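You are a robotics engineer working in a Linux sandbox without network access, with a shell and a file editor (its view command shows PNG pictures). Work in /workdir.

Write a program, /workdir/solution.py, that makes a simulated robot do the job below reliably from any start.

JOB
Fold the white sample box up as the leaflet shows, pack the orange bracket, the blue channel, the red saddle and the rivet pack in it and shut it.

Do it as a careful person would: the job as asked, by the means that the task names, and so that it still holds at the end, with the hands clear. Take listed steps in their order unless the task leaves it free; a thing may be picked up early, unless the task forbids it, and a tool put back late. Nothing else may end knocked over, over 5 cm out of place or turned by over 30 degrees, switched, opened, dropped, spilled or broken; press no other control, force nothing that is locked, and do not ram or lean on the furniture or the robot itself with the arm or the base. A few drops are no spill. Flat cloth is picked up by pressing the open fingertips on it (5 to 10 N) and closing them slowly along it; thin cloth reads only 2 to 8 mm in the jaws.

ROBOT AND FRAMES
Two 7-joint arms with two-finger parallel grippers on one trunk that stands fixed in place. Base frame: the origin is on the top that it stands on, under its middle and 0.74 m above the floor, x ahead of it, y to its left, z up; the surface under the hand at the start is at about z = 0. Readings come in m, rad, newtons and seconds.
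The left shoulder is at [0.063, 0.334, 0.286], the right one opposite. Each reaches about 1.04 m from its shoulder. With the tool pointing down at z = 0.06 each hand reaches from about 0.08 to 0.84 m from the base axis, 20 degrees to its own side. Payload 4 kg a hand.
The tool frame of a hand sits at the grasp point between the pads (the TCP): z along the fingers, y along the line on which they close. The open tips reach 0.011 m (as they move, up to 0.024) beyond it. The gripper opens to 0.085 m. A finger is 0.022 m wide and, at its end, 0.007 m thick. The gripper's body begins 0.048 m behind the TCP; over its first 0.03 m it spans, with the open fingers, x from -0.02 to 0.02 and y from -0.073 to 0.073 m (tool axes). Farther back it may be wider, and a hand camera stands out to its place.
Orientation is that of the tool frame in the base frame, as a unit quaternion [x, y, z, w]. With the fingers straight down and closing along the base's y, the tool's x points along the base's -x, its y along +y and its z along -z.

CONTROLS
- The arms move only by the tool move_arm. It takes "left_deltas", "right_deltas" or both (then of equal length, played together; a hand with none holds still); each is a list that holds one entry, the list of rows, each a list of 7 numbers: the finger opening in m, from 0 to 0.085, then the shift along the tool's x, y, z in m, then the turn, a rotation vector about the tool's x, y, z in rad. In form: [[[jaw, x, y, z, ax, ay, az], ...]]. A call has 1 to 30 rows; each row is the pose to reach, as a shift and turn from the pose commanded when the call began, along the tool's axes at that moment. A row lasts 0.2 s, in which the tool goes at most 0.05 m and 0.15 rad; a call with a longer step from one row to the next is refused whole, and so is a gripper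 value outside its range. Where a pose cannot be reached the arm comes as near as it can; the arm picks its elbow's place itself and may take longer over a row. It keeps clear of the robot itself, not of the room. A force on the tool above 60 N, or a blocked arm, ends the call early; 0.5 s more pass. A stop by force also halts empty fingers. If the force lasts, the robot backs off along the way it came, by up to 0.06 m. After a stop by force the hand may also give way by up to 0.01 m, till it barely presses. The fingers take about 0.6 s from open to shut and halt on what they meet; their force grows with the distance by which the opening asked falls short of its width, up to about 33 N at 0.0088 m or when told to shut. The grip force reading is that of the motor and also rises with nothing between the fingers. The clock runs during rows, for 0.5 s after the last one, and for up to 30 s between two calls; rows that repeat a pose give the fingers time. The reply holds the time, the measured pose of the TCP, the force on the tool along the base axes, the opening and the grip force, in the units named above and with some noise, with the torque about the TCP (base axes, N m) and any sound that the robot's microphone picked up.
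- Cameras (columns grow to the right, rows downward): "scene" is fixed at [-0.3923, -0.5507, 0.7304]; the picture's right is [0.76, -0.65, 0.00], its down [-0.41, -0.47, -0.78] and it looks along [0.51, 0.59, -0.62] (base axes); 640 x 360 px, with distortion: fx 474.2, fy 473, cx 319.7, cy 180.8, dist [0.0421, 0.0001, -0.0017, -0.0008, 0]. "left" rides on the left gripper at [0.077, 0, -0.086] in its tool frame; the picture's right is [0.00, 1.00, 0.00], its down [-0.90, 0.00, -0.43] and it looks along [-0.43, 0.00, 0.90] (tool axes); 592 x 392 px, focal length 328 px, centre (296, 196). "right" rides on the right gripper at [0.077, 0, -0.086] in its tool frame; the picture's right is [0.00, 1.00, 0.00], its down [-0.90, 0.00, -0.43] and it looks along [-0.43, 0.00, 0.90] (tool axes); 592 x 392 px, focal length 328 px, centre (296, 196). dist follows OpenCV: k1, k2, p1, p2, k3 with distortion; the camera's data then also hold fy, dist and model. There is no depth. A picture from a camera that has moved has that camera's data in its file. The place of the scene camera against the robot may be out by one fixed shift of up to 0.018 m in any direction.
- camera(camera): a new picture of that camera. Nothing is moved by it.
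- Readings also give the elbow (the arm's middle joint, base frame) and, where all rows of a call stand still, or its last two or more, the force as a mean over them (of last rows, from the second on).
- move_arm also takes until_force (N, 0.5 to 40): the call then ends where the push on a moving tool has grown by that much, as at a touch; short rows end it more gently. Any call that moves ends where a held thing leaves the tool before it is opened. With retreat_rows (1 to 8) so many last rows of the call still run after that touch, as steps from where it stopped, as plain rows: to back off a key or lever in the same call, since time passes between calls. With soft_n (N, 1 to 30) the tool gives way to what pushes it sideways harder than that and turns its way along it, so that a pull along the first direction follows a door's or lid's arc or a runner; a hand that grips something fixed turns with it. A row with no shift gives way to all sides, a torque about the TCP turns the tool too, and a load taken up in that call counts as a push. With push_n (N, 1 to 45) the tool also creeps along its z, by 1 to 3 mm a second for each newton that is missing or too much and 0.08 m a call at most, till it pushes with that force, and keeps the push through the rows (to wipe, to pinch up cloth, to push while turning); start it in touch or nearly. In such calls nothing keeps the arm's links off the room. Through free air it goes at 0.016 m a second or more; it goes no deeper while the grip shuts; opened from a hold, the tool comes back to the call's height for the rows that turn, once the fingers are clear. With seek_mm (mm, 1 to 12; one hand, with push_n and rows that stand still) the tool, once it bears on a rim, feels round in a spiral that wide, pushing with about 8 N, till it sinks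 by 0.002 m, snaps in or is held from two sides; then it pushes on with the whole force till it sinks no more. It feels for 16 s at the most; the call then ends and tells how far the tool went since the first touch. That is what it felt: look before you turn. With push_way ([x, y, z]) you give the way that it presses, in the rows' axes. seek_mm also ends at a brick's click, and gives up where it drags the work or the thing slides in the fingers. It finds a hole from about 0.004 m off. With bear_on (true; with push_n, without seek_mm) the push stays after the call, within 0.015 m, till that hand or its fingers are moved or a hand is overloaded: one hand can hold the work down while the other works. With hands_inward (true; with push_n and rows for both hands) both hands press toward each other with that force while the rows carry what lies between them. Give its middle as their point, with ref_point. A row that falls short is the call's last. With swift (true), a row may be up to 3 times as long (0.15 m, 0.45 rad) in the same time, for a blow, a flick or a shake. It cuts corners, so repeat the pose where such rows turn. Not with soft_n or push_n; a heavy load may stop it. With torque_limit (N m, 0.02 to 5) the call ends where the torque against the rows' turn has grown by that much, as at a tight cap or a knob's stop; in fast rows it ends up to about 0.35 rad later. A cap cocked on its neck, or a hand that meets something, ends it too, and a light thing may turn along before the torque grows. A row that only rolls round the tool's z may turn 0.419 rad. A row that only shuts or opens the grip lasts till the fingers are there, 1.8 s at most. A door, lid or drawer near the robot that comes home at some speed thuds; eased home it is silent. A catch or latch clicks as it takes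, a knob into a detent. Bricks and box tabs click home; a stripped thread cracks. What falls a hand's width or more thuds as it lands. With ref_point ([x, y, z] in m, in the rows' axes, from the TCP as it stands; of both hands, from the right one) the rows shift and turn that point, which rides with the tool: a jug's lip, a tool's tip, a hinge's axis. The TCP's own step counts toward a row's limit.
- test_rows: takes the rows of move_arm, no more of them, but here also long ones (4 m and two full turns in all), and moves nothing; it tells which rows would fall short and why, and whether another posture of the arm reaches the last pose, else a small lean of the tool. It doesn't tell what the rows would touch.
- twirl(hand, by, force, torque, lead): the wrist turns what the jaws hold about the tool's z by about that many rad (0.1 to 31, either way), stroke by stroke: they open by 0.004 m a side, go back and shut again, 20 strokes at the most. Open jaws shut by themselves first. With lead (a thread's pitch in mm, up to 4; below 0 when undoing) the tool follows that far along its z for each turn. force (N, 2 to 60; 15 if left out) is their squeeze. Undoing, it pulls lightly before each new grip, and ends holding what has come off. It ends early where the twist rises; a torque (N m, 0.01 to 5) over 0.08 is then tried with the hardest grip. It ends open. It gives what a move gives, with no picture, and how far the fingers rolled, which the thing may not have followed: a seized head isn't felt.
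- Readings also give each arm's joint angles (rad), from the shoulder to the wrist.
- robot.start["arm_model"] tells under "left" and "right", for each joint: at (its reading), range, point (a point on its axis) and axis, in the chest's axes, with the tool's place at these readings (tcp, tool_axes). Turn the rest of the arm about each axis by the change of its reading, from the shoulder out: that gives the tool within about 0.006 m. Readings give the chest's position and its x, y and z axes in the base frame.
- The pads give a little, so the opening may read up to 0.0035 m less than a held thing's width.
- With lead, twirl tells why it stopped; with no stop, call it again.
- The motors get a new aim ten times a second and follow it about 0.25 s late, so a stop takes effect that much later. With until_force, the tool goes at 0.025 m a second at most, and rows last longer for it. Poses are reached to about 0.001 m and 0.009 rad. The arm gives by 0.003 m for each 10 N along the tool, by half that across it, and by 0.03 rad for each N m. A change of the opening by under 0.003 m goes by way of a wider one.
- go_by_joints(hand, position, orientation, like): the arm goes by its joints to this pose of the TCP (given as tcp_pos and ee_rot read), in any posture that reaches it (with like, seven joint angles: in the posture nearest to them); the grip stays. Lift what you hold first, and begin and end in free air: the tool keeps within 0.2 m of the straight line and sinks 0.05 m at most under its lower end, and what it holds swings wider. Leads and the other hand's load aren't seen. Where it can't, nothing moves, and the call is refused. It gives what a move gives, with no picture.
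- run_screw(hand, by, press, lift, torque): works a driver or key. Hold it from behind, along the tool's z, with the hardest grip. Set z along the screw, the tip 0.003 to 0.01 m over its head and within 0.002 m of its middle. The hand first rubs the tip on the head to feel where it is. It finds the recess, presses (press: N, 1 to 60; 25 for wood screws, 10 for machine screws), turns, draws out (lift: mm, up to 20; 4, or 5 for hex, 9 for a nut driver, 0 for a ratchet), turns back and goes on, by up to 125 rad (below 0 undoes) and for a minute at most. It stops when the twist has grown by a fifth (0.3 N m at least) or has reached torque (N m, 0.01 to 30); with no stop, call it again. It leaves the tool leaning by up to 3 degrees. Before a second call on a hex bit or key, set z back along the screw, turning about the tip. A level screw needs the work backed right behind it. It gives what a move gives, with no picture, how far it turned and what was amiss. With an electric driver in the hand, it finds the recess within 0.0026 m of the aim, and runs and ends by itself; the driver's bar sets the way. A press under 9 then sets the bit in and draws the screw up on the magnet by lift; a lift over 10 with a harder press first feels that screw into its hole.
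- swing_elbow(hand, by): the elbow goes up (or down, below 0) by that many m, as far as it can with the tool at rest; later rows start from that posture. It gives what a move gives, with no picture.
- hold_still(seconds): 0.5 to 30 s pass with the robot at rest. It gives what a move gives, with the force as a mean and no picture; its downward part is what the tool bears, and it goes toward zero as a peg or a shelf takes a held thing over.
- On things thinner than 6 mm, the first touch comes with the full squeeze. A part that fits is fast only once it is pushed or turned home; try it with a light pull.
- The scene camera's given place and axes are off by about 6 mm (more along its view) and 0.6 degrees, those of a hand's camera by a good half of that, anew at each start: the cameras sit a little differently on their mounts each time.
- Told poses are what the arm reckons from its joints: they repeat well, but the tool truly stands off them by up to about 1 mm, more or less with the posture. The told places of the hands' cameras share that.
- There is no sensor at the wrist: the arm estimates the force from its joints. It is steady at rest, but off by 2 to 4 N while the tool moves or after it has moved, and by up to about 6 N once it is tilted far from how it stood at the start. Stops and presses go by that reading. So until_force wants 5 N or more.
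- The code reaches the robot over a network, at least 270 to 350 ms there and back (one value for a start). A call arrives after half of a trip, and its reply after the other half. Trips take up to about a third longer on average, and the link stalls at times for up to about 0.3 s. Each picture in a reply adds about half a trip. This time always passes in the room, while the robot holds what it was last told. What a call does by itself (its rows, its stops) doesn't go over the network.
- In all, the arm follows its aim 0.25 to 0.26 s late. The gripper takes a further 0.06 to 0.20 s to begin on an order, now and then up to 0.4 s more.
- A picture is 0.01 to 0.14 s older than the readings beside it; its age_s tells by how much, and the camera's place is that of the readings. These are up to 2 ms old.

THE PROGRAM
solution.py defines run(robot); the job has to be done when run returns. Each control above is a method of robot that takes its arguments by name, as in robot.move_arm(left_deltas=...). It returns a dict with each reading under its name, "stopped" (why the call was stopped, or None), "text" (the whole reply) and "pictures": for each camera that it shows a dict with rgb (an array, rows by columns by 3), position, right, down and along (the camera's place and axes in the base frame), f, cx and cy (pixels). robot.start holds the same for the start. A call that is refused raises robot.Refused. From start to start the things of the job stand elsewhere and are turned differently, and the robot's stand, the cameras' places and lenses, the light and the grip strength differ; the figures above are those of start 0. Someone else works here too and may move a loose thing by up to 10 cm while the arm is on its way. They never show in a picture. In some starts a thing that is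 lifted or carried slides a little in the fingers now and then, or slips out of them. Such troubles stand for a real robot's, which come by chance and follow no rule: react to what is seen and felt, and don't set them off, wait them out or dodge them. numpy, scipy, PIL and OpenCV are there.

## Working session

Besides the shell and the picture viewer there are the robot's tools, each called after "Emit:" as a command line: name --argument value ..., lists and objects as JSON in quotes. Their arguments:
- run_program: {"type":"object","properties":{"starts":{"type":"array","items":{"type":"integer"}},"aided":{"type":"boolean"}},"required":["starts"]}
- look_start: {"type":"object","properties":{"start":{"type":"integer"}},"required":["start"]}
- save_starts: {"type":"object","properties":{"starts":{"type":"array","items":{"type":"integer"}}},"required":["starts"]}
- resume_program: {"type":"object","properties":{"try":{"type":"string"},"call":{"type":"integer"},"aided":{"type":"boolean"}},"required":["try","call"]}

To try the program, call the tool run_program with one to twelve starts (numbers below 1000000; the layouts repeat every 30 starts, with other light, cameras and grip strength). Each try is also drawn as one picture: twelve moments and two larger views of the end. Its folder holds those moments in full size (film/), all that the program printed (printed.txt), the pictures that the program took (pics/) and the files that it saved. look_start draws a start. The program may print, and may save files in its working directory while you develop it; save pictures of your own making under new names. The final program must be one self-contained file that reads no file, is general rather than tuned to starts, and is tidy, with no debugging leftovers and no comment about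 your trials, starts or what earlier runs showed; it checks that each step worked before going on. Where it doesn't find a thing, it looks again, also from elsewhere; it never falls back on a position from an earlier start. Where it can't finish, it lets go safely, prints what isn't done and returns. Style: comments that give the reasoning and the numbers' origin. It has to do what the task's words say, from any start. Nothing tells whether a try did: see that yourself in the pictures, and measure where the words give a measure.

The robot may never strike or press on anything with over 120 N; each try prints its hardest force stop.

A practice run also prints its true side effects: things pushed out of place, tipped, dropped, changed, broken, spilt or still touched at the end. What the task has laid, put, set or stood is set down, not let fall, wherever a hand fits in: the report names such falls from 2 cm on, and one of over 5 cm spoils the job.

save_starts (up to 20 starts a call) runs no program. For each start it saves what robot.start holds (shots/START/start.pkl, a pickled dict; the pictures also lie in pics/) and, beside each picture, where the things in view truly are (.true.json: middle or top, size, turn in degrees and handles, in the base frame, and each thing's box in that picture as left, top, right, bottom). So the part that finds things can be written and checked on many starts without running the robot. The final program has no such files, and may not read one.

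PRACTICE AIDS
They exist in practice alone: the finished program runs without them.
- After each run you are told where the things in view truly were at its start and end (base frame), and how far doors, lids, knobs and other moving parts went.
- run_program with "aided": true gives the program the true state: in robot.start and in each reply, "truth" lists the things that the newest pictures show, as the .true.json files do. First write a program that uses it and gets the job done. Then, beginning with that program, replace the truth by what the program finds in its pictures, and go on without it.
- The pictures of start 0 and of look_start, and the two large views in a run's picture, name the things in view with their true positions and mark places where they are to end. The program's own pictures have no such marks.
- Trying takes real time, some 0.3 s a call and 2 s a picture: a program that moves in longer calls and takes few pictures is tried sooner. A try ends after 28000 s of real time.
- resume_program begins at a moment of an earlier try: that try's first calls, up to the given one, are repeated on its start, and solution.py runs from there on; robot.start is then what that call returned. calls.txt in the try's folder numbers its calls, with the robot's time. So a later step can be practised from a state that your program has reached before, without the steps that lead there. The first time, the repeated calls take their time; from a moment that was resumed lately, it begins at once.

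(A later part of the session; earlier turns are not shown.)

```bash
cd /workdir && cat dev/src/60_job.py | head -520
```

```text
# ---------------------------------------------------------------- the job

# Where the box is worked on, midway between the mast and the nearest that the leaflet stands.
TRAY_PLACE = on_table(0.21, 0, 180)         # the front wall ahead, so each arm has a side
ROLL_PLACE = on_table(0.23, 0.06, 180)      # off the middle, so the holding hand can lean past the mast
LID_PLACE = on_table(0.23, -0.06, 90)       # the lid for the left arm, the tray for the right one
PACK_PLACE = on_table(0.25, 0, 0)           # the lid ahead, out of the way
BACK_CREASE = PANELS["back wall"].crease
FRONT_CREASE = PANELS["front wall"].crease
FRONT = ("front wall", "wall top", "inner wall")


def placed(frame, stroke):
    return [(frame @ tool, jaw, pace) for tool, jaw, pace in stroke]


class Job(Bench):
    """The leaflet's steps."""

    home = station = TRAY_PLACE

    def make_room(self):
        """Clears a circle in which the flat blank can be turned, and pushes it there."""
        self.survey()
        station = self.stations(TRAY_PLACE)[0]
        self.clear_way(self.route(station) + [station @ turn(UP, degrees, MIDDLE[:3, 3]) for degrees in range(0, 360, 15)])
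        self.settle(TRAY_PLACE)

    def settle(self, home):
        """Moves the box to the free place nearest to home."""
        self.home, self.station = home, self.stations(home)[0]
        self.shift(self.station)

    def take_up(self, crease, works, helps, height=ABOVE, pairs=0.0):
        """Brings one hand above one of the works and the other above one of the helps, and gives the plan.

        Both are lists of strokes in a crease's frame, best first. Where the arms have too little
        room for them, the box is moved.
        """
        def plan_at(frame):
            return self.rig.plan_two(*(frame @ crease @ r for r in runs), liking)

        runs = [np.array([key_poses([row[0] for row in s], height) for s in strokes]) for strokes in (works, helps)]
        card = self.box.at(np.linalg.inv(crease)).balls()
        cramped = np.array([gap(moved(run[1], HAND_BALLS[1:]), card) < 0 for run in runs[1]])
        liking = np.linspace(0, -0.2, len(works))[:, None] + np.linspace(0, -0.1, len(helps)) - cramped + pairs
        for _ in range(5):
            if apart(self.box.frame, self.station) > 0.04:
                self.shift(self.station)
            plan = plan_at(self.box.frame)
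            if plan.ease < 0.3:
                best = plan.ease + 0.15
                for frame in self.stations(self.home)[:40]:
                    if best < 0.5 and (ease := plan_at(frame).ease) > best:
                        best, self.station = ease, frame
                self.shift(self.station)
                plan = plan_at(self.box.frame)
            if self.approach(plan):
                return plan
        raise Trouble("the box does not stay in its place")

    def stroke(self, hand, crease, stroke, **options):
        return self.rig.move(hand, placed(self.box.frame_for(hand) @ crease, stroke), **options)

    def given(self, hand, crease):
        """How far a hand has given way, in mm along a crease's axes."""
        return (self.rig.tool(hand) - self.rig.aim[hand])[:3, 3] @ (self.box.frame @ crease)[:3, :3] / MM

    @contextlib.contextmanager
    def held(self, crease, works, holds, give=0.01, height=ABOVE):
        """One hand holds the box down while the other works; gives that hand and the number of its stroke."""
        plan = self.take_up(crease, works, holds, height)
        with self.rig.attempt():
            self.rig.press(other(plan.hand), self.box.frame @ crease @ holds[plan.help][0][0], give)
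        with self.rig.attempt():
            yield plan.hand, plan.work
        self.rig.leave([plan.hand, other(plan.hand)], height)

    def lift_edge(self, hand, crease, axes, length, squeeze):
        """Raises a flat panel by friction on its edge, as the fingers are too blunt to get under it.

        The arm gives about 0.5 mm for each newton, so a squeeze of 6 mm makes 12 N. How far it
        has given way also tells the edge's exact place.
        """
        self.stroke(hand, crease, [face(length + 6, 0, 6, axes, 2 * EASY), face(length + 5, 0, 1, axes, SLOW),
                                   face(length + 1, 0, 0.6, axes, SLOW), face(length, 0, -0.6, axes, SLOW),
                                   face(length - squeeze, 0, -0.4, axes, SLOW)])
        radius = length - squeeze + np.clip(self.given(hand, crease)[0] - squeeze, -4, 4)
        self.stroke(hand, crease, [face(radius * cosd(a), 0, radius * sind(a) - 0.4, axes)
                                   for a in np.linspace(0, 53, int(radius / 3.7) + 2)]
                    + [face(length + 6, 0, 18, axes, EASY)])

    def raise_panel(self, name, length, over, least, holds, squeeze=6.0, give=0.01, height=ABOVE):
        """Folds a panel up from the table until it stays at the least angle or more."""
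        crease = PANELS[name].crease
        moving = [n for n in PANELS if name in (n, PANELS[n].parent)]
        for _ in until(lambda: self.box.angles[name] >= least, 5, f"the {name} does not stay up"):
            self.rock(self.box.angles["back wall"])
            works = [fold_up(axes, length, over) for axes in EDGE_AXES]
            with self.held(crease, works, holds, give, height) as (hand, k):
                if self.box.angles[name] < 15:
                    self.lift_edge(hand, crease, EDGE_AXES[k], length, squeeze)
                self.stroke(hand, crease, works[k])
            # Folding a side that far presses its ears on the card beneath, which bends them back.
            self.see_box([{n: angle if n == name else -17 * (angle > 60) for n in moving}
                          for angle in range(0, 112, 3)])
            if self.box.angles[name] < 15:
                squeeze, give = squeeze + 0.7, give + 0.5 * MM
            elif self.box.angles[name] > 60:
                over += 4

    def raise_sides(self):
        for name in SIDES.values():
            self.raise_panel(name, WALL, 151, 79, holding(-110))

    def turn_ears_in(self):
        options = [(way, np.array(lean)) for lean in ((0, 0), (0, -9), (0, 9), (-6, -9), (-6, 9))
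                   for way in (0, 180, 30, -30, 150, 210)]
        for (s, end), name in EARS.items():
            side = SIDES[s]
            for count in until(lambda: self.box.angles[name] > 78, 4, f"the {name} does not stay in"):
                start = min(self.box.angles[name] - 20, 40)
                works = [fold_ear(*option, -s * end, start, 159 + 2 * count) for option in options]
                with self.held(PANELS[side].crease, works, holding(-120, (0, 25, -25))) as (hand, k):
                    self.stroke(hand, PANELS[side].crease, works[k])
                self.see_box([{name: angle, side: self.box.angles[side]} for angle in range(-20, 120, 3)])

    def see_front(self, walls, inners):
        """The wall top's crease bends less than the inner wall's: hardly at first, then by 0.43 of it."""
        self.see_box([dict(zip(FRONT, (wall, np.interp(inner, (0, 40, 64, 110), (0, 4, 27, 47)), inner)))
                      for wall in walls for inner in inners], from_above=True)

    def raise_front_wall(self):
        length = WALL + ROLL_TOP + INNER
        works = [[face(length + 6, 0, 15, axes)]
                 + [face(length * cosd(a) - 2, 0, length * sind(a) - 11, axes) for a in range(20, 61, 10)]
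                 + [face(19, 0, 69, axes)] + [face(0, 0, 72, axes)] * DWELL + [face(70, 0, 60, axes, EASY)]
                 for axes in EDGE_AXES]
        for count in until(lambda: self.box.angles["front wall"] > 33, 5, "the front wall does not stay up"):
            with self.held(FRONT_CREASE, works, holding(-98), height=0.11) as (hand, k):
                if self.box.angles["front wall"] < 15:
                    self.lift_edge(hand, FRONT_CREASE, EDGE_AXES[k], length, (6.6, 7.2, 6, 7.8, 6.6)[count])
                self.stroke(hand, FRONT_CREASE, works[k])
            self.see_front(range(0, 70, 2), range(0, 50, 8))

    def roll_front_wall(self):
        self.settle(ROLL_PLACE)
        for _ in range(8):
            if self.box.angles["inner wall"] < 25:
                works = [crimp(way, self.box.angles["front wall"]) for way in (90, -90)]
                with self.held(FRONT_CREASE, works, holding(-98), height=0.11) as (hand, k):
                    self.stroke(hand, FRONT_CREASE, works[k])
            elif self.lock_front_wall():
                self.box = self.box.folded(dict.fromkeys([*FRONT, *SIDES.values(), *EARS.values()], 89.5))
                self.see_box([{EARS[s, 1]: 88 for s in SIDES}])
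                return
            self.see_front(range(20, 95, 3), range(0, 120, 5))
        raise Trouble("the inner wall's tabs do not lock")

    def lock_front_wall(self):
        """Rolls the inner wall in and presses its tabs into their slots; tells whether both clicked."""
        rig, clicks = self.rig, self.rig.clicks
        options = [(way, aside) for aside in (0, 6, -6) for way in (0, 180)]
        works = [roll_in(*option, [self.box.angles[name] for name in FRONT]) for option in options]
        with self.held(FRONT_CREASE, works, holding(-102, leans=(30, 38)), 0.0105, 0.11) as (hand, k):
            self.stroke(hand, FRONT_CREASE, works[k])
            if self.given(hand, FRONT_CREASE)[0] > -1.5:      # its spring pushes the hand 3 mm away
                raise Trouble("the inner wall slipped off the fingers")
            helper, way = other(hand), options[k][0]
            side = np.sign(rig.arms[helper].shoulder @ (self.box.frame @ FRONT_CREASE)[:3, 1])
            # The rolling hand keeps the wall in and takes over the holding, to its own side.
            axes = hand_axes(way, (0, -6 * side))
            self.stroke(hand, FRONT_CREASE, [tip(-25, -20 * side, 7, axes), tip(-24, -20 * side, -3, axes, SLOW)])
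            rig.leave([helper], 0.13)
            leans = [hand_axes(camera * side, (0, lean * side)) for lean in (24, 16, 30) for camera in (90, -90)]
            pinches = [[middle(x, 60 * side, 15, a, jaw) for x, jaw in [(-6, 36), (-5, 20), (-4, 12)] + [(-3.5, 7)] * 4]
                       for a in leans]
            plan = rig.plan_one(self.box.frame @ FRONT_CREASE @ [key_poses([pinch[0][0]], 0.12) for pinch in pinches],
                                np.linspace(0, -0.1, len(pinches)), [helper])
            if plan.ease <= -0.2:
                raise Trouble("there is no room for both hands at the front wall")
            self.travel(plan.goals)
            self.stroke(helper, FRONT_CREASE, [(hover(pinches[plan.work][0][0], 0.06), 0.036, EASY), *pinches[plan.work]])
            # Pinched shut, the double wall has its tabs over the slots; they go in at about 40 N.
            self.stroke(hand, FRONT_CREASE, [tip(-27, -20 * side, 12, axes), tip(-30, -22 * side, 53, axes, EASY),
                                             tip(-10, -22 * side, 53, axes), tip(-10, -22 * side, 40, axes)])
            for z in (27, 24, 21, 19):
                if rig.force(hand)[2] < 44:
                    self.stroke(hand, FRONT_CREASE, [tip(-10, -22 * side, z, axes, SLOW)])
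            rig.leave([hand], 0.11)
        return rig.clicks >= clicks + 2

    def raise_back_wall(self):
        """Folds the back crease by lifting the tray, which leaves the lid on the table for the next step."""
        self.settle(LID_PLACE)
        works = [tip_up(axes) for axes in EDGE_AXES]
        crease = PANELS["base"].crease
        for _ in until(lambda: self.box.angles["back wall"] > 35, 4, "the back wall does not stay up"):
            with self.held(crease, works, holding(-24, leans=(35, 42), asides=(0, -25, 25)), height=0.14) as (hand, k):
                self.stroke(hand, crease, works[k])
            self.see_box([{"base": tilt * up, "back wall": tilt} for up in (0, 1) for tilt in range(0, 66, 2)])

    def rock(self, tilt):
        """Rocks the box about its back crease, on to its lid or, with no tilt, on to its base."""
        name, u = ("lid", 150) if tilt > 20 else ("wall top", -101.5)
        for _ in until(lambda: abs(self.box.angles["base"] - tilt) < 10, 6, "the box does not rock over"):
            boxes = [self.box.at(np.eye(4)).folded({"base": t}) for t in np.linspace(self.box.angles["base"], tilt, 9)]
            points = [apply(box.places[name], MM * np.array([u, 0, HALF])) / MM + 3 * UP for box in boxes]
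            works = [[tip(*p, hand_axes(way), EASY) for p in [points[0] + 12 * UP, *points]] for way in (0, 180, 90, -90)]
            plan = self.rig.plan_one(self.box.frame @ [key_poses([row[0] for row in s], 0.15) for s in works])
            if self.approach(plan):
                with self.rig.attempt():
                    self.stroke(plan.hand, np.eye(4), works[plan.work])
                self.rig.leave([plan.hand], 0.16)
                self.see_box([{"base": tilt}, {"base": self.box.angles["base"]}])

    def turn_wings_and_flap_in(self):
        """The flap is left springy: its rubbing on the inner wall is what keeps the lid shut."""
        for name in WINGS.values():
            self.raise_panel(name, WING, 156, 87, holding(-110), height=0.14)
        holds = [[tip(-55, 42 * s, CARD, hand_axes(way * s, (lean, aside * s)))]
                 for lean, aside in ((-10, 30), (-15, 35)) for s in (1, -1) for way in (90, 120, 60)]
        self.raise_panel("flap", FLAP, 92, 26, holds, 7.5, 0.0135, 0.14)
        self.rock(0)

    def pack(self):
        self.settle(PACK_PLACE)
        for _ in until(lambda: all(map(self.inside, PARTS)), 20, "the parts do not stay in the box"):
            if apart(self.box.frame, self.station) > 0.04:
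                self.shift(self.station)
            name = next(name for name in PARTS if not self.inside(name))
            slot = self.box.frame @ pose((0.004, PARTS[name].slot, CARD * MM))
            if not self.move_part(name, [slot, slot @ turn(UP, 180)], 0.048):
                # No grip suits both ends of the way, so the part is first turned as it is to lie.
                if not self.set_aside(name, self.swept([self.box.frame]), self.parts[name][:3, 3] * [0, 0.8, 0] + [0.3, 0, 0],
                                      heading(slot) + np.array([0, 180, 45, -45, 135, -135])):
                    raise Trouble(f"the hands cannot get at the {name}")
            self.see_box()

    def shut_lid(self):
        self.settle(LID_PLACE)
        rig = self.rig
        lids = [(way, aside) for aside in (10, -10, 0) for way in (0, 15, -15)]
        flaps = [(180, aside) for aside in (10, -10, 0)]
        for _ in until(lambda: self.box.angles["back wall"] + self.box.angles["lid"] > 172, 4, "the lid does not stay shut"):
            angles = self.box.angles
            swings = [swing_lid(*option, angles["back wall"], angles["lid"]) for option in lids]
            bends = [bend_flap(*option, angles["flap"]) for option in flaps]
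            holds = [tip(-121, 0, WALL - 1, hand_axes(way, (-22, aside))) for way, aside in flaps]
            plan = self.take_up(BACK_CREASE, [[s[0], s[-1]] + [lid_finger(90, lid, *option) for lid in (60, 68, 84)]
                                              for s, option in zip(swings, lids)],
                                [[hold, hold, s[1], s[-2], s[-1]] for hold, s in zip(holds, bends)], 0.17)
            hand, helper, lid = plan.hand, other(plan.hand), lids[plan.work]
            with self.rig.attempt():
                rig.press(helper, self.box.frame @ BACK_CREASE @ holds[plan.help][0], 0.006)
                self.stroke(hand, BACK_CREASE, swings[plan.work])
                self.probe("swung")
                self.stroke(helper, BACK_CREASE, [(raised(holds[plan.help][0], 0.008), 0, EASY), bends[plan.help][0]])
                self.stroke(hand, BACK_CREASE, [lid_finger(90, 61, *lid, 1.5, SLOW)])
                self.probe("60")
                self.stroke(helper, BACK_CREASE, bends[plan.help])
                self.probe("bent")
                self.stroke(hand, BACK_CREASE, [lid_finger(90, 72, *lid, 3, SLOW), lid_finger(90, 82, *lid, 5, SLOW)])
                self.probe("82")
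                axes = hand_axes(180, (-6, flaps[plan.help][1]))
                self.stroke(helper, BACK_CREASE, [tip(-130, 0, 48, axes), tip(-128, 0, 70, axes, EASY)])
                self.probe("off")
                self.stroke(hand, BACK_CREASE, [lid_finger(90, 90, *lid, 3, SLOW)])
                self.probe("90")
            rig.leave([helper, hand], 0.17)
            self.see_box([{"back wall": back, "lid": lid, "flap": flap} for back in range(42, 95, 6)
                          for lid in range(0, 97, 6) for flap in ((90,) if lid > 80 else (46, 62))], from_above=True)
        # A flap left outside would have let the lid spring open, but a wing would not.
        self.see_box([dict(zip(WINGS.values(), angles)) for angles in itertools.product(range(-30, 91, 15), repeat=2)])
        if min(self.box.angles[name] for name in WINGS.values()) < 65:
            raise Trouble("a wing of the lid is outside")

    def let_go(self):
        """Opens what still grips, and takes both hands up, apart and away from the box."""
        rig = self.rig
        for hand in HANDS:
            with rig.attempt():
                rig.leave([hand], 0.17)
        for hand in HANDS:
            with rig.attempt():
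                rig.move(hand, [(pose((0, 0.04 * SIDE[hand], 0.02)) @ hover(rig.aim[hand], 0.17), rig.jaw[hand], EASY)])
        with rig.attempt():
            self.travel({hand: rig.rests[hand][0] for hand in HANDS})

    def see_through(self, step):
        """Does a step. Each one goes by the state of the box, so after a trouble it can be taken up afresh."""
        for count in range(3):
            try:
                if count and self.foldings:
                    self.see_box(self.foldings, from_above=True)
                step()
                return True
            except (Trouble, self.rig.robot.Refused) as why:
                print("Trouble:", why)
                self.let_go()
        return False


def run(robot):
    job = Job(robot)
    steps = [("making room", job.make_room), ("sides up", job.raise_sides), ("ears in", job.turn_ears_in),
             ("front wall up", job.raise_front_wall), ("front wall rolled in", job.roll_front_wall),
             ("back wall up", job.raise_back_wall), ("wings and flap in", job.turn_wings_and_flap_in),
             ("parts packed", job.pack), ("lid shut", job.shut_lid)]
    for k, (_, step) in enumerate(steps):
        if not job.see_through(step):
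            print("Not done:", ", ".join(name for name, _ in steps[k:]))
            return
    job.let_go()
    print("The box is folded, packed and shut.")
```

```bash
cd /workdir && cat dev/src/10_head.py dev/src/30_rig.py
```

```text
"""Folds the white sample box as its leaflet shows, packs the four parts and shuts it."""
import collections
import contextlib
import functools
import itertools

import cv2
import numpy as np
from scipy.ndimage import map_coordinates
from scipy.optimize import least_squares, nnls
from scipy.sparse.csgraph import dijkstra
from scipy.spatial.transform import Rotation

HANDS = ("left", "right")
SIDE = {"left": 1, "right": -1}
UP = np.array([0.0, 0.0, 1.0])
MM = 0.001


class Trouble(Exception):
    """A step did not go as planned; the text says what is amiss."""


def until(done, tries, failure):
    """Counts off tries for as long as a piece of work is not done."""
    for count in range(tries):
        if done():
            return
        yield count
    if not done():
        raise Trouble(failure)


# ---------------------------------------------------------------- geometry

def unit(v):
    v = np.asarray(v, float)
    return v / np.linalg.norm(v, axis=-1, keepdims=True)


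def sind(degrees):
    return np.sin(np.radians(degrees))


def cosd(degrees):
    return np.cos(np.radians(degrees))


def wrap(angle, period=360):
    """The angle nearest to zero that is the same but for whole periods."""
    return (angle + period / 2) % period - period / 2


def pose(place=(0, 0, 0), axes=np.eye(3)):
    out = np.eye(4)
    out[:3, :3], out[:3, 3] = axes, place
    return out


def turn(axis, degrees, about=(0, 0, 0)):
    """The rigid motion that turns about a line."""
    axes = Rotation.from_rotvec(unit(axis) * np.radians(degrees)).as_matrix()
    return pose(about - axes @ np.asarray(about, float), axes)


def on_table(x, y, degrees):
    return pose((x, y, 0)) @ turn(UP, degrees)


def heading(frame):
    return np.degrees(np.arctan2(frame[1, 0], frame[0, 0]))


def apply(frame, points):
    return np.asarray(points, float) @ frame[:3, :3].T + frame[:3, 3]


def moved(frame, balls):
    return np.column_stack([apply(frame, balls[:, :3]), balls[:, 3]])


def apart(a, b):
    """How much two frames on the table differ, in m; a turn counts as at 0.1 m from their origin."""
    return np.linalg.norm(a[:2, 3] - b[:2, 3]) + 0.1 * np.linalg.norm(a[:2, 0] - b[:2, 0])


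def raised(frame, height):
    return pose(UP * height) @ frame


def between(a, b, step, step_rad):
    """Evenly spaced poses after a up to b, none farther apart than the given steps."""
    spin = Rotation.from_matrix(a[:3, :3].T @ b[:3, :3]).as_rotvec()
    shift = b[:3, 3] - a[:3, 3]
    n = int(max(np.linalg.norm(shift) / step, np.linalg.norm(spin) / step_rad)) + 1
    return [pose(a[:3, 3] + shift * k / n, a[:3, :3] @ Rotation.from_rotvec(spin * k / n).as_matrix())
            for k in range(1, n + 1)]


# ---------------------------------------------------------------- moving the hands

FAST, EASY, SLOW = 0.045, 0.012, 0.003      # m per row of 0.2 s
LOW = 0.05                                  # m; the parts and the tray's walls stay below this
AMPLE = 0.03                                # m of room round an arm that needs no more thought

Plan = collections.namedtuple("Plan", "score ease hand work help goals")


def other(hand):
    return HANDS[1 - HANDS.index(hand)]


class Rig:
    """Moves the hands through poses given in the base frame."""

    def __init__(self, robot):
        self.robot = robot
        self.now = robot.start
        chest = np.array(robot.start["chest position"])
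        self.arms = {h: Arm(robot.start["arm_model"][h], chest) for h in HANDS}
        self.aim = {h: self.tool(h) for h in HANDS}
        self.jaw = {h: float(np.clip(self.width(h), 0, OPEN)) for h in HANDS}
        self.room = np.array([[0.0, 0.0, -9.0, 0.0]])      # balls for what stands on the table
        self.walls = np.array([[-0.25, -0.9], [0.65, 0.9]])    # their x and y; in x as near as they ever are
        self.mounts = {h: np.zeros(6) for h in HANDS}      # how each camera sits off its told pose
        self.clicks = 0                                    # heard so far
        self.began, self.failed = [], []                   # (hand, pose) at the start of this work, and of failed work
        # Out of the way: before its own shoulder, or so high that the other arm passes under it.
        self.rests = {h: [self.goal(h, (0.36, 0.2, 0.28), hand_axes(0)), self.goal(h, (0.4, 0.36, 0.24), hand_axes(0)),
                          self.goal(h, (0.47, 0.42, 0.45), hand_axes(0, (-8, 0)))] for h in HANDS}

    def tool(self, hand):
        return pose(self.now[hand + "_tcp_pos"], Rotation.from_quat(self.now[hand + "_ee_rot"]).as_matrix())

    def joints(self, hand):
        return np.array(self.now[hand + "_joint angles"])

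    def force(self, hand):
        return np.array(self.now[hand + "_ft_force"])

    def width(self, hand):
        return self.now[hand + "_width"]

    @contextlib.contextmanager
    def attempt(self):
        """Cuts a stretch of work short at a trouble; the check that follows it decides how to go on."""
        try:
            yield
        except Trouble as why:
            print("Broke off a try:", why)
            self.failed += self.began

    def play(self, paths, **options):
        """Runs rows of (pose, jaw), a list for each moving hand; tells whether a touch ended them."""
        count = max(len(path) for path in paths.values())
        paths = {h: path + path[-1:] * (count - len(path)) for h, path in paths.items()}
        first = 0
        while first < count:
            rows = {h: self.rows(h, path[first:first + 30]) for h, path in paths.items()}
            n = min(len(r) for r in rows.values())
            self.now = self.robot.move_arm(**{h + "_deltas": [r[:n]] for h, r in rows.items()}, **options)
            self.clicks += self.now["text"].count("click")
            first += n
            for h, path in paths.items():
                self.aim[h], self.jaw[h] = path[first - 1]
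            short = "out of reach" in self.now["text"]
            if short or self.now["stopped"]:
                # The robot then counts its next rows from where the hand has got to.
                for h in paths:
                    self.aim[h] = self.tool(h)
                if short or "until_force" not in options:
                    raise Trouble(self.now["stopped"] or "a pose is out of reach")
                return True
        return False

    def rows(self, hand, path):
        """The first part of a path as rows, as far as a rotation vector tells its turn clearly."""
        rows = []
        for tool, jaw in path:
            step = np.linalg.inv(self.aim[hand]) @ tool
            spin = Rotation.from_matrix(step[:3, :3]).as_rotvec()
            if np.linalg.norm(spin) > 2.9:
                break
            rows.append([float(jaw), *step[:3, 3].tolist(), *spin.tolist()])
        return rows

    def path(self, hand, stroke):
        """Rows through a stroke: a list of (pose, jaw, m per row)."""
        rows, last, last_jaw = [], self.aim[hand], self.jaw[hand]
        for tool, jaw, pace in stroke:
            leg = between(last, tool, pace, min(0.14, pace * 15))
            rows += zip(leg, np.linspace(last_jaw, jaw, len(leg) + 1)[1:])
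            last, last_jaw = tool, jaw
        return rows

    def move(self, hand, stroke, **options):
        return self.play({hand: self.path(hand, stroke)}, **options)

    def grip(self, hand, jaw):
        self.play({hand: [(self.aim[hand], jaw)] * 3})

    def leave(self, hands, height):
        """Lets go and draws hands back along their fingers, one after the other."""
        for hand in hands:
            if self.width(hand) > self.jaw[hand] + 0.001:      # it still grips something
                self.grip(hand, min(self.width(hand) + 0.016, OPEN))
            self.move(hand, [(hover(self.aim[hand], height), self.jaw[hand], 2 * EASY)])

    def press(self, hand, touch, give):
        """Presses the shut fingertips straight down until the arm gives way by so much: 0.3 to 0.4 mm a newton.

        Beyond 12 mm the robot takes a hand for blocked as soon as the other one comes near.
        """
        self.move(hand, [(hover(touch, touch[2, 3] - 0.022), 0, 2 * EASY), (raised(touch, -give), 0, SLOW)])
        self.move(hand, [(pose(self.tool(hand)[:3, 3] - give * UP, touch[:3, :3]), 0, SLOW)])

    def clearance(self, hand, balls):
        """The room between an arm and the mast, the arms' feet, what stands around and the walls."""
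        # The robot itself keeps 5 mm off the other arm's foot and 18 mm off its shoulder.
        foot = self.arms[other(hand)].foot + np.outer((5, 5, 5, 7, 12, 18), (0, 0, 0, MM))
        fixed = np.vstack([MAST_BALLS, foot, self.room])
        walls = np.minimum(balls[..., :2] - self.walls[0], self.walls[1] - balls[..., :2]) - balls[..., 3:]
        return np.min([gap(balls, fixed), gap(balls[..., :len(HAND_BALLS), :], self.arms[hand].foot), walls.min((-1, -2))], 0)

    def at_work(self, hand):
        return self.aim[hand][2, 3] < LOW

    def rate(self, hand, runs):
        """Rates equally long runs of poses: for each its ease, its postures and the arm's balls in them.

        Ease is 0 at the very limit and 1 with 0.4 rad to the joints' ends and 30 mm of room. It is
        halved for a run that has failed, so that another one gets its turn.
        """
        arm, runs = self.arms[hand], np.asarray(runs)
        q = arm.postures(runs.reshape(-1, 4, 4)).reshape(-1, *runs.shape[:2], 7)
        ease = np.minimum(arm.leeway(q).min(2) / 0.4, 1)
        ease[np.abs(np.diff(q, axis=2)).max((2, 3), initial=0) > 3] = -1      # a joint would pass its end
        best = (ease - np.abs(arm.SWIVELS)[:, None] / 500).argmax(0), np.arange(len(runs))
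        ease, balls = ease[best], arm.balls(q[best])
        for k in np.flatnonzero(ease > 0):
            ease[k] = min(ease[k], self.clearance(hand, balls[k]).min() / AMPLE)
        for failed_hand, tool in self.failed:
            ease[(np.abs(runs[:, 0] - tool).max((1, 2)) < 0.09) & (failed_hand == hand)] *= 0.5
        return ease, q[best], balls

    def goal(self, hand, place, axes):
        """A pose and its posture; the place is given for the left hand and mirrored for the right."""
        tool = tip_at(np.multiply(place, [1, SIDE[hand], 1]), axes)
        return tool, self.rate(hand, [[tool]])[1][0, 0]

    def plan_one(self, runs, liking=0.0, hands=HANDS):
        """The best run and hand for it; the other hand makes room if it has to."""
        plans = []
        for hand in hands:
            ease, q, balls = self.rate(hand, runs)
            idle = other(hand)
            for cost, goal in enumerate([None] if self.at_work(idle) else [None, *self.rests[idle]]):
                room = gap(balls, self.arms[idle].balls(goal[1] if goal else self.joints(idle))).min(1)
                both = np.minimum(ease, room / AMPLE - 0.3)
                score = both + np.where(both > 0, liking, -9) - 0.03 * cost
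                k = score.argmax()
                goals = {hand: (runs[k][0], q[k, 0]), **({idle: goal} if goal else {})}
                plans.append(Plan(score[k], both[k], hand, k, None, goals))
        return max(plans, key=lambda plan: plan.score)

    def plan_two(self, works, helps, liking):
        """The best pair of runs, one for each hand; liking has a row for each work and a column for each help.

        The helping hand leaves its first pose first and comes to its last pose last.
        """
        plans, steps = [], np.arange(len(works[0]))
        for hand in HANDS:
            (ease, q, balls), (ease2, q2, balls2) = self.rate(hand, works), self.rate(other(hand), helps)
            rows, columns = (np.argsort(-e - np.where(e > 0, liking.max(axis), -9), kind="stable")[:120]
                             for e, axis in ((ease, 1), (ease2, 0)))
            balls2 = balls2[columns][:, [0, 1, *steps[1:-1], -2, -1]]
            for i in rows:
                room = gap(balls[i, [0, *steps, -1]], balls2).min(1)
                both = np.minimum(np.minimum(ease[i], ease2[columns]), room / AMPLE)
                uncrossed = (works[i][1, 1, 3] - helps[columns, 1, 1, 3]) * self.arms[hand].shoulder[1]
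                score = both + np.where(both > 0, liking[i, columns] + np.minimum(6 * uncrossed, 0), -9)
                j = columns[score.argmax()]
                goals = {hand: (works[i][0], q[i, 0]), other(hand): (helps[j][0], q2[j, 0])}
                plans.append(Plan(score.max(), both[score.argmax()], hand, i, j, goals))
        return max(plans, key=lambda plan: plan.score)

    def way_costs(self, hand, stops, card):
        """What it costs a hand to go from each of its stops to each, for each stop of the other hand.

        A move costs more the farther the joints turn, and much more with less than 25 mm of room.
        """
        q, beside = (np.array([posture for _, posture in stops[h]]) for h in (hand, other(hand)))
        still, costs = self.arms[other(hand)].balls(beside)[:, None], np.zeros((len(q), len(q), len(beside)))
        for i, j in itertools.combinations(range(len(q)), 2):
            balls = self.arms[hand].balls(np.linspace(q[i], q[j], 24))
            room = min(self.clearance(hand, balls).min(), gap(balls, card).min(),
                       (balls[..., 2] - balls[..., 3]).min() - LOW, 0.025)
            room = np.minimum(room, gap(balls, still).min(1))
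            costs[i, j] = costs[j, i] = 1 + np.abs(q[i] - q[j]).max() + ((0.025 - room) / 0.005) ** 2
        return costs

    def travel(self, goals, card):
        """Takes empty hands, shut, to their (pose, posture) by the cheapest stops, clear of the card's balls."""
        if any(self.jaw.values()):
            self.play({h: [(self.aim[h], 0)] * 2 for h in HANDS})
        self.began, stops = [(hand, tool) for hand, (tool, _) in goals.items()], {}
        for hand in HANDS:
            here = self.aim[hand], self.joints(hand)
            ends = [here, goals.get(hand, here)]
            above = [raised(tool, 0.18) for tool, _ in ends]
            ease, q, _ = self.rate(hand, np.array(above)[:, None])
            detours = self.rests[hand] + [(above[k], q[k, 0]) for k in np.flatnonzero(ease > 0.1)]
            stops[hand] = ends if self.at_work(hand) else ends + detours
        left, right = (self.way_costs(hand, stops, card) for hand in HANDS)
        n, m = len(left), len(right)
        graph = np.einsum("ijk,kl->ikjl", left, np.eye(m)) + np.einsum("kli,ij->ikjl", right, np.eye(n))
        at, end = 0, m * ("left" in goals) + ("right" in goals)
        onward = dijkstra(graph.reshape(n * m, n * m), indices=end, return_predecessors=True)[1]
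        while at != end:
            for hand, old, new in zip(HANDS, divmod(at, m), divmod(onward[at], m)):
                if new != old:
                    self.jump(hand, *stops[hand][new])
            at = onward[at]

    def jump(self, hand, tool, like, splits=2):
        """Goes by the joints to a pose in free air; that also makes the aim exactly known."""
        try:
            self.now = self.robot.go_by_joints(hand=hand, position=tool[:3, 3].tolist(), like=like.tolist(),
                                               orientation=Rotation.from_matrix(tool[:3, :3]).as_quat().tolist())
        except self.robot.Refused as why:
            if not splits:
                raise Trouble(f"the {hand} arm finds no way: {why}") from None
            # A long way bulges more than the robot allows; its halves bulge a quarter as much.
            midway = (self.joints(hand) + like) / 2
            self.jump(hand, self.arms[hand].tool(midway), midway, splits - 1)
            self.jump(hand, tool, like, splits - 1)
        self.aim[hand] = self.tool(hand) if self.now["stopped"] else tool
        if self.now["stopped"]:
            raise Trouble(self.now["stopped"])

    def look(self, hand):
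        """A picture from a hand's camera."""
        body = [MAST_BALLS, self.arms[hand].balls(self.joints(hand))[len(HAND_BALLS):],
                self.arms[other(hand)].balls(self.joints(other(hand)))] + [arm.foot for arm in self.arms.values()]
        picture = self.robot.camera(camera=hand)["pictures"][hand]
        return View(hand, picture, self.mounts, self.tool(hand), self.width(hand), np.vstack(body))
```

```bash
cd /workdir && cat dev/src/55_bench.py
```

```text
# ---------------------------------------------------------------- the workplace

MIDDLE = pose((0.047, 0, 0))        # the flat blank fits in the smallest circle about this point
RADIUS = 0.11                       # m; the mean distance of its area from there
ABOVE = 0.09                        # m; fingertips at this height pass over walls and parts


def key_poses(tools, height):
    """Seven poses that stand for a piece of work, from above its start to above its end."""
    tools = [tools[k] for k in np.rint(np.linspace(0, len(tools) - 1, 5)).astype(int)]
    return np.array([hover(tools[0], height), *tools, hover(tools[-1], height)])


def push_spots():
    """Where a finger can move the flat blank: a point, and the outward directions of the edges there.

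    A plain edge has one, a notch has two, and a spot on top of the card has none.
    """
    points, outward, _, cut = Box(np.eye(4)).edges()
    spots = [(point * [1, 1, 0], out[None]) for point, out in zip(points[cut][::4], outward[cut][::4])
             for ends in [point + 0.011 * np.outer((1, -1), np.cross(UP, out))]
             if on_blank(ends - 0.003 * out).all() and not on_blank(ends + 0.016 * out).any()]
    for u, v, ways in ((102.9, 95.9, (0, 137)), (-105.7, 93.5, (95, 180)), (-120, 70, ()), (0, 70, ()), (150, 70, ())):
        spots += [(MM * np.array([u, v * s, 0]), np.reshape([(cosd(way), sind(way) * s, 0) for way in ways], (-1, 3)))
                  for s in (1, -1)]
    return spots


def against(frame, spot, axes, off):
    """The shut fingertips down at the table, a little off the edges of a spot."""
    point, outward = apply(frame, spot[0]), spot[1] @ frame[:3, :3].T
    tool = tip_at(point, axes)
    sole = apply(tool, block(np.linspace(-0.011, 0.011, 12), np.linspace(-0.0065, 0.0065, 7), [tip_length(0)]))
    return pose(np.linalg.pinv(outward) @ (off - ((sole[sole[:, 2] < CARD * MM] - point) @ outward.T).min(0))) @ tool


def push_miss(spots, motion):
    """By how much fingers at these spots fail to give the blank a motion, from 0 to 1.

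    A flat thing slides along the force on it and turns with that force's moment, taken at the
    mean radius of its area. The friction at an edge is not trusted fully, and that on top of the
    card even less: it slips under a finger almost as readily as on the table.
    """
    def miss(friction):
        pushes = [(point - MIDDLE[:3, 3], side * friction * np.cross(UP, out) - out) for point, outward in spots
                  for out in (outward if len(outward) else block((1, -1), (1, -1), [0])) for side in (1, -1)]
        return nnls(np.transpose([force + np.cross(arm, force) / RADIUS for arm, force in pushes]), motion)[1]
    return (miss(0.1) + 2 * miss(0.4)) / 3 + 0.2 * sum(not len(outward) for _, outward in spots)


class Bench:
    """Keeps track of where the box and the parts are, and moves them about."""

    def __init__(self, robot):
        self.rig = Rig(robot)
        self.box = Box(np.eye(4))
        self.foldings = None
        self.parts = {}
        self.ground = None

    def travel(self, goals):
        self.rig.travel(goals, self.box.balls(LOW))

    # ------------------------------------------------------------ looking

    def look_from(self, place, lean=0):
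        """A picture from each hand, with the left one at a place and the right one opposite."""
        self.travel({h: self.rig.goal(h, place, hand_axes(0, (lean, 0))) for h in HANDS})
        return [self.rig.look(h) for h in HANDS]

    def overview(self, spread):
        """Pictures of the whole workplace, from ahead and from straight above."""
        return self.look_from((0.4, spread, 0.45), -28) + self.look_from((0.195 + spread / 2, spread, 0.42))

    def look_at(self, targets, ways, distance, hands=HANDS):
        """A picture of the first target within easy reach, with the camera facing one of the ways."""
        leans = [(0, 0), (12, 0), (0, 12), (0, -12), (12, 12), (12, -12)]
        runs = np.array([[viewpoint(target, hand_axes(way, lean), distance)]
                         for target in targets for lean in leans for way in ways])
        plan = self.rig.plan_one(runs, np.linspace(0, -0.5, len(runs)), hands)
        if plan.ease < 0.2:
            return []
        self.travel(plan.goals)
        return [self.rig.look(plan.hand)]

    def search(self, views):
        """The box wherever the pictures show it, and the share of its rims that they show."""
        return max((fit_box(views, box) for box in search_box(views, self.box)), key=lambda fit: fit[1])

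    def survey(self):
        """Finds everything. The flat blank, seen from all sides, also tells how the cameras sit."""
        rig = self.rig
        rig.play({h: rig.path(h, [(hover(rig.aim[h], 0.32), 0, 2 * EASY)]) for h in HANDS})
        for spread in (0.15, 0.25, 0.12):
            high = self.overview(spread)
            self.box = self.search(high)[0]
            self.map_ground(high)
            views, targets = list(high), apply(self.box.frame, [(0.047, 0, 0), (-0.02, 0, 0), (0.12, 0, 0)])
            for hand, side in zip(HANDS, (1, -1)):
                for way, distance in ((50, 0.24), (-40, 0.22), (-110, 0.34), (-170, 0.24)):
                    views += self.look_at(targets, [side * way, side * (way + 25)], distance, [hand])
            self.box, share = fit_box(views, self.box, calibrate=True)
            if share > 0.85:
                self.map_ground(high)
                for name in PARTS:
                    self.see_part(name, views)
                return
        raise Trouble("the flat box was not found")

    def map_ground(self, views):
        parts = [find_part(views, name, self.box) for name in PARTS]
        self.ground = Ground(views, self.box, [frame for frame in parts if frame is not None])
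        self.rig.room = self.ground.balls
        self.rig.walls[:, 1] = np.add(self.ground.ends, (-0.135, 0.135))      # one stands 0.14 m beside the table

    def see_part(self, name, views):
        """Finds a part in these pictures or else in new ones; tells whether these were enough."""
        for spread in (None, 0.15, 0.3, 0.42):
            frame = find_part(self.overview(spread) if spread else views, name, self.box)
            if frame is not None:
                self.parts[name] = frame
                return not spread
        raise Trouble(f"the {name} was not found")

    def see_box(self, foldings=None, from_above=False):
        """Measures the box anew; tells whether the hands could stay where they are for it.

        After work on creases, foldings lists the angles that they may have now. Several creases
        in a row are only told apart with the help of pictures from above. Without foldings, only
        those with a long lever are measured, as they settle a little with every touch.
        """
        self.foldings = foldings = foldings or [
            {name: angle for name in ("base", "back wall", "lid", "flap") if (angle := self.box.angles[name]) > 10}]
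        views = [self.rig.look(h) for h in HANDS] + (self.look_from((0.27, 0.13, 0.24)) if from_above else [])
        for spread in (None, 0.15, 0.25):
            views = self.overview(spread) if spread else views
            box, share = fit_folding(views, self.box, foldings)
            if share < 0.75:      # it may have been moved, or the raised tray may have come down
                starts = [self.box.folded({"base": 0}), *search_box(views, self.box.folded(foldings[len(foldings) // 2]))]
                box, share = max([(box, share)] + [fit_folding(views, start, foldings) for start in starts],
                                 key=lambda fit: support(views, fit[0]))
            if share > (0.55 if spread else 0.66):
                self.box = box if box.angles["base"] > 10 else box.folded({"base": 0})
                return not spread
        raise Trouble("the box was not found")

    # ------------------------------------------------------------ moving the parts

    def obstacles(self, but=None):
        parts = [moved(frame, PARTS[name].balls) for name, frame in self.parts.items() if name != but]
        return np.vstack([self.box.balls(), *parts])

    def part_way(self, name, goal, height):
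        """The frames through which a part is carried to a goal at a height, or None if the lid is in the way."""
        start, end = (raised(frame, height - frame[2, 3]) for frame in (self.parts[name], goal))
        for x in (max(start[0, 3], 0.13), end[0, 3]):      # first out from beside the mast, or round the lid
            bend = pose((x - start[0, 3], 0, 0)) @ start
            frames = [bend, *between(bend, end, 0.01, 0.1)]
            if gap(np.array([moved(frame, PARTS[name].balls) for frame in frames]), self.box.balls(0.03)).min() > 0.003:
                return np.array([self.parts[name], start, *key_poses(frames, 0)[1:-1], goal])
        return None

    def plan_part(self, name, goals, height):
        """How to carry a part to one of the goals at a height: the plan, its poses and the grip's width."""
        around, options = self.obstacles(name), []
        ways = [way for goal in goals if (way := self.part_way(name, goal, height)) is not None]
        for grip, flip, lean in itertools.product(PARTS[name].grips, (-90, 90), range(-30, 31, 10)):
            direction, middle, width = grip
            liking = 0.15 * (grip == PARTS[name].grips[0]) - abs(lean) / 100
            # The tips stay 6 mm up, above card and flanges; the pads' middle is 9 mm higher.
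            grasp = on_table(0, middle * MM, direction + flip) @ tip_at(
                np.array([-0.009 * sind(lean), 0, 0.006]), hand_axes(0, (lean, 0)), width * MM)
            hand = np.vstack([finger_balls((width + 9) * MM), HAND_BALLS[4:]])
            for rank, way in enumerate(ways):
                tools = way @ grasp
                room = min(gap(moved(tools[k], hand), around) for k in (0, -1))
                if room > 0:
                    options.append(([hover(tools[0], ABOVE), *tools, hover(tools[-1], ABOVE)], width * MM,
                                    liking + 50 * min(room, 0.006) - rank / 50))
        if not options:
            return None
        plan = self.rig.plan_one(np.array([o[0] for o in options]), np.array([o[2] for o in options]))
        return (plan, *options[plan.work][:2]) if plan.ease > 0.05 else None

    def move_part(self, name, goals, height):
        """Tries once to carry a part to one of the goals; tells whether there was a way to.

        Afterwards its place is known again, whether it arrived, had been moved or slipped out.
        """
        rig, expected = self.rig, self.parts[name]
        choice = self.plan_part(name, goals, height)
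        if not choice:
            return False
        plan, run, width = choice
        hand, wide = plan.hand, width + 0.012
        self.travel(plan.goals)
        rig.grip(hand, max(wide, 0.05))      # shut, the fingers would hide the part's near end
        stayed = self.see_part(name, [rig.look(hand)])
        # All parts but the bracket look the same after half a turn, and nobody turns it that far.
        frame = min((self.parts[name] @ turn(UP, flip) for flip in (0, 180)), key=lambda f: apart(f, expected))
        if np.linalg.norm(frame[:3, 3] - expected[:3, 3]) > 0.008 or apart(frame, expected) > 0.025:
            return True
        if not stayed:
            self.travel(plan.goals)
            rig.grip(hand, wide)
        grasp = frame @ np.linalg.inv(expected) @ run[1]
        with self.rig.attempt():
            rig.move(hand, [(hover(grasp, ABOVE), wide, SLOW), (hover(grasp, 0.045), wide, EASY)])
            if rig.move(hand, [(grasp, wide, 2 * SLOW)], until_force=8):
                raise Trouble(f"the fingers do not get round the {name}")
            rig.grip(hand, max(width - 0.012, 0))
            if not self.holds(hand, width):
                raise Trouble(f"the {name} is not properly between the fingers")
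            rig.move(hand, [(raised(grasp, height - frame[2, 3]), rig.jaw[hand], EASY)]
                     + [(tool, rig.jaw[hand], 2 * EASY) for tool in run[3:-2]])
        if self.holds(hand, width):
            down = raised(rig.aim[hand], run[-2][2, 3] - 0.001 - rig.aim[hand][2, 3])
            rig.move(hand, [(down, rig.jaw[hand], SLOW)], until_force=7)
        rig.grip(hand, max(width, rig.width(hand)) + 0.008)
        rig.leave([hand], ABOVE)
        rig.grip(hand, max(wide, 0.05))
        self.see_part(name, [rig.look(hand)])
        return True

    def holds(self, hand, width):
        """The pads give, so the opening may read up to 3.5 mm less than what they hold."""
        return max(width - 0.005, 0.0003) < self.rig.width(hand) < width + 0.003

    def set_aside(self, name, taken, near, headings):
        """Tries to put a part on bare table near a place, away from the taken ground and the other parts."""
        others = np.array([frame[:3, 3] for n, frame in self.parts.items() if n != name])
        free = (self.ground.bare > 0.04) & (taken > 0.06) & (np.abs(MAP - (0.27, 0, 0)) < (0.12, 0.45, 1)).all(2)
        spots = sorted((spot for spot in MAP[::8, ::8][free[::8, ::8]] if np.linalg.norm(others - spot, axis=1).min() > 0.08),
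                       key=lambda spot: np.linalg.norm(spot - near))
        spots = spots[:2] + spots[2::len(spots) // 6 + 1]
        return self.move_part(name, [on_table(*spot[:2], degrees) for spot in spots for degrees in headings], 0.036)

    def swept(self, frames):
        """For each cell of the map, how far it is from the box in any of these frames."""
        mask = np.zeros(MAP_SIZE, bool)
        for frame in frames:
            mask[cell_of(self.box.at(frame).balls(0))] = True
        return distances(mask)

    def clear_way(self, frames):
        """Sets aside the parts that the box would sweep in these frames, the most awkward first."""
        swept = self.swept(frames)
        for _ in range(16):
            in_way = sorted((frame[0, 3], name, frame) for name, frame in self.parts.items()
                            if swept[cell_of(frame[:3, 3])] < 0.045 and not self.inside(name, 0.015))
            if not in_way:
                return
            if not any(self.set_aside(name, swept, frame[:3, 3], heading(frame) + np.array([0, 70, -70]))
                       for _, name, frame in in_way):
                break
        raise Trouble("a part lies in the way of the box")

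    def inside(self, name, slack=0.0):
        """Whether a part lies in the tray, clear of where the lid's flap and wings go."""
        corners = apply(np.linalg.inv(self.box.frame) @ self.parts[name], PARTS[name].corners)
        return self.box.angles["inner wall"] > 60 and (np.abs(corners[:, :2] - (0.003, 0)) - slack < (0.04, 0.085)).all()

    # ------------------------------------------------------------ moving the box

    def room_round(self, frame):
        """The distance from the box's lower edges to anything that stands on the table."""
        points = self.box.at(frame).edges()[0]
        return (self.ground.free[cell_of(points)] + points[:, 2] / 2).min()

    def route(self, goal):
        """Frames from the box's place to the goal that give way to what stands ahead or behind."""
        frames = between(self.box.frame @ MIDDLE, goal @ MIDDLE, 0.012, 0.1) @ np.linalg.inv(MIDDLE)
        shifts = [pose((x * MM, 0, 0)) for x in sorted(range(-40, 41, 5), key=abs)]
        return [max(shifts @ frame, key=lambda f: min(self.room_round(f), 0.008)) for frame in frames[:-1]] + [goal]

    def approach(self, plan):
        """Takes the hands above their work; tells whether the box is still where the plan took it to be."""
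        if plan.ease <= 0:
            raise Trouble("the hands cannot reach the box")
        planned = self.box.frame
        self.travel(plan.goals)
        stayed = self.see_box()
        if apart(planned, self.box.frame) > 0.008:
            return False
        if not stayed:
            self.travel(plan.goals)
        return True

    def plan_push(self, frames):
        """How to push the blank through frames: the plan, and for each hand the poses along its way."""
        step = np.linalg.inv(frames[0] @ MIDDLE) @ frames[-1] @ MIDDLE
        shift, spin = apply(turn(UP, -heading(step) / 2), step[:3, 3]), UP * np.radians(heading(step))
        spots = [(point, outward) for point, outward in push_spots()
                 if min(outward @ unit(shift + np.cross(spin, point - MIDDLE[:3, 3])), default=-1) < -0.3]
        axes = [hand_axes(way, lean) for lean in ((0, 0), (14, 0), (8, 14), (8, -14), (26, 0)) for way in (0, 90, -90)]
        options, around = [], self.obstacles()
        for a, (k, spot) in itertools.product(axes, enumerate(spots)):
            ways = [against(frames[0], spot, a, 0.006)] + [against(frame, spot, a, MM) for frame in frames]
            if min(gap(moved(tool, HAND_BALLS), around) for tool in ways[::2]) > 0.008:
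                options.append((k, ways))
        index, runs = [k for k, _ in options], np.array([key_poses(ways, ABOVE) for _, ways in options])
        liking = -3 * np.array([[push_miss((a, b), unit(shift + RADIUS * spin)) for a in spots] for b in spots])
        liking = liking[np.ix_(index, index)]
        plan = max(self.rig.plan_two(runs, runs, liking), self.rig.plan_one(runs, liking.diagonal() - 0.5),
                   key=lambda plan: plan.score)
        return plan, {hand: options[k][1] for hand, k in ((plan.hand, plan.work), (other(plan.hand), plan.help))
                      if k is not None}

    def push(self, route):
        """Pushes the flat blank along the first part of a route."""
        rig = self.rig
        for count in (8, 4):
            frames = [self.box.frame, *route[:count]]
            plan, ways = self.plan_push(frames)
            if plan.ease > 0.25 and plan.score > 0.1:
                break
        if self.approach(plan):
            ways = {hand: self.box.frame_for(hand) @ np.linalg.inv(frames[0]) @ way for hand, way in ways.items()}
            with self.rig.attempt():
                rig.play({hand: rig.path(hand, [(hover(way[0], 0.005), 0, 2 * EASY), (way[0], 0, SLOW)])
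                          for hand, way in ways.items()})
                rig.play({hand: [(pose(place, a[:3, :3]), 0) for a, b in zip(way, way[1:])
                                 for place in np.linspace(a[:3, 3], b[:3, 3], 4)[1:]] for hand, way in ways.items()})
            rig.play({hand: rig.path(hand, [(hover(rig.aim[hand], ABOVE), 0, 2 * EASY)]) for hand in ways})
            self.box = self.box.at(frames[-1])
            self.see_box()

    def carry(self, route, sides):
        """Takes the box by one of its standing sides and leads it along the first part of a route."""
        rig, places, jaw = self.rig, self.box.at(np.eye(4)).places, 0.018
        grasps = [tip_at(apply(places[name] @ crease, MM * np.array([WALL, 0, HALF])) - 0.014 * UP,
                         crease[:3, :3] @ hand_axes(way, (0, lean)))
                  for lean in (0, 12, -12, 24, -24) for name in sides for crease in [PANELS[name].crease] for way in (90, -90)]
        for count in (20, 8, 3):
            frames = [self.box.frame, *route[:count]]
            runs = np.array([key_poses(frames @ grasp, 0.12) for grasp in grasps])
            plan = rig.plan_one(runs, np.linspace(0, -0.2, len(runs)))
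            if plan.ease > 0.25:
                break
        if self.approach(plan):
            hand, grasp = plan.hand, grasps[plan.work]
            with self.rig.attempt():
                rig.grip(hand, jaw)
                rig.move(hand, [(self.box.frame @ grasp @ pose(-0.025 * UP), jaw, EASY), (self.box.frame @ grasp, jaw, 2 * SLOW)])
                rig.grip(hand, 0)
                rig.move(hand, [(frame @ grasp, 0, EASY) for frame in frames[1:]])
            frame = rig.aim[hand] @ np.linalg.inv(grasp)
            frame = on_table(*frame[:2, 3], heading(frame))
            for name in filter(self.inside, PARTS):
                self.parts[name] = frame @ np.linalg.inv(self.box.frame) @ self.parts[name]
            self.box = self.box.at(frame)
            rig.grip(hand, jaw)
            rig.leave([hand], 0.12)
            self.see_box()

    def shift(self, goal):
        """Brings the box to another place on the table."""
        for _ in until(lambda: apart(self.box.frame, goal) < 0.012, 20, "the box does not follow the hands"):
            route = self.route(goal)
            self.clear_way(route)
            if standing := [name for name in SIDES.values() if self.box.angles[name] > 70]:
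                self.carry(route, standing)
            else:
                self.push(route)

    def stations(self, home):
        """Places for the box, nearest to home first, with table under its base and nothing standing close."""
        frames = [pose((x, y, 0)) @ home @ turn(UP, degrees) for x in np.arange(-3, 4) * 0.02
                  for y in np.arange(-3, 4) * 0.04 for degrees in (0, 25, -25)]
        return sorted((f for f in frames if self.room_round(f) > 0.02 and self.ground.bare[cell_of(f[:3, 3])] > 0.075),
                      key=lambda f: apart(f, home))
```

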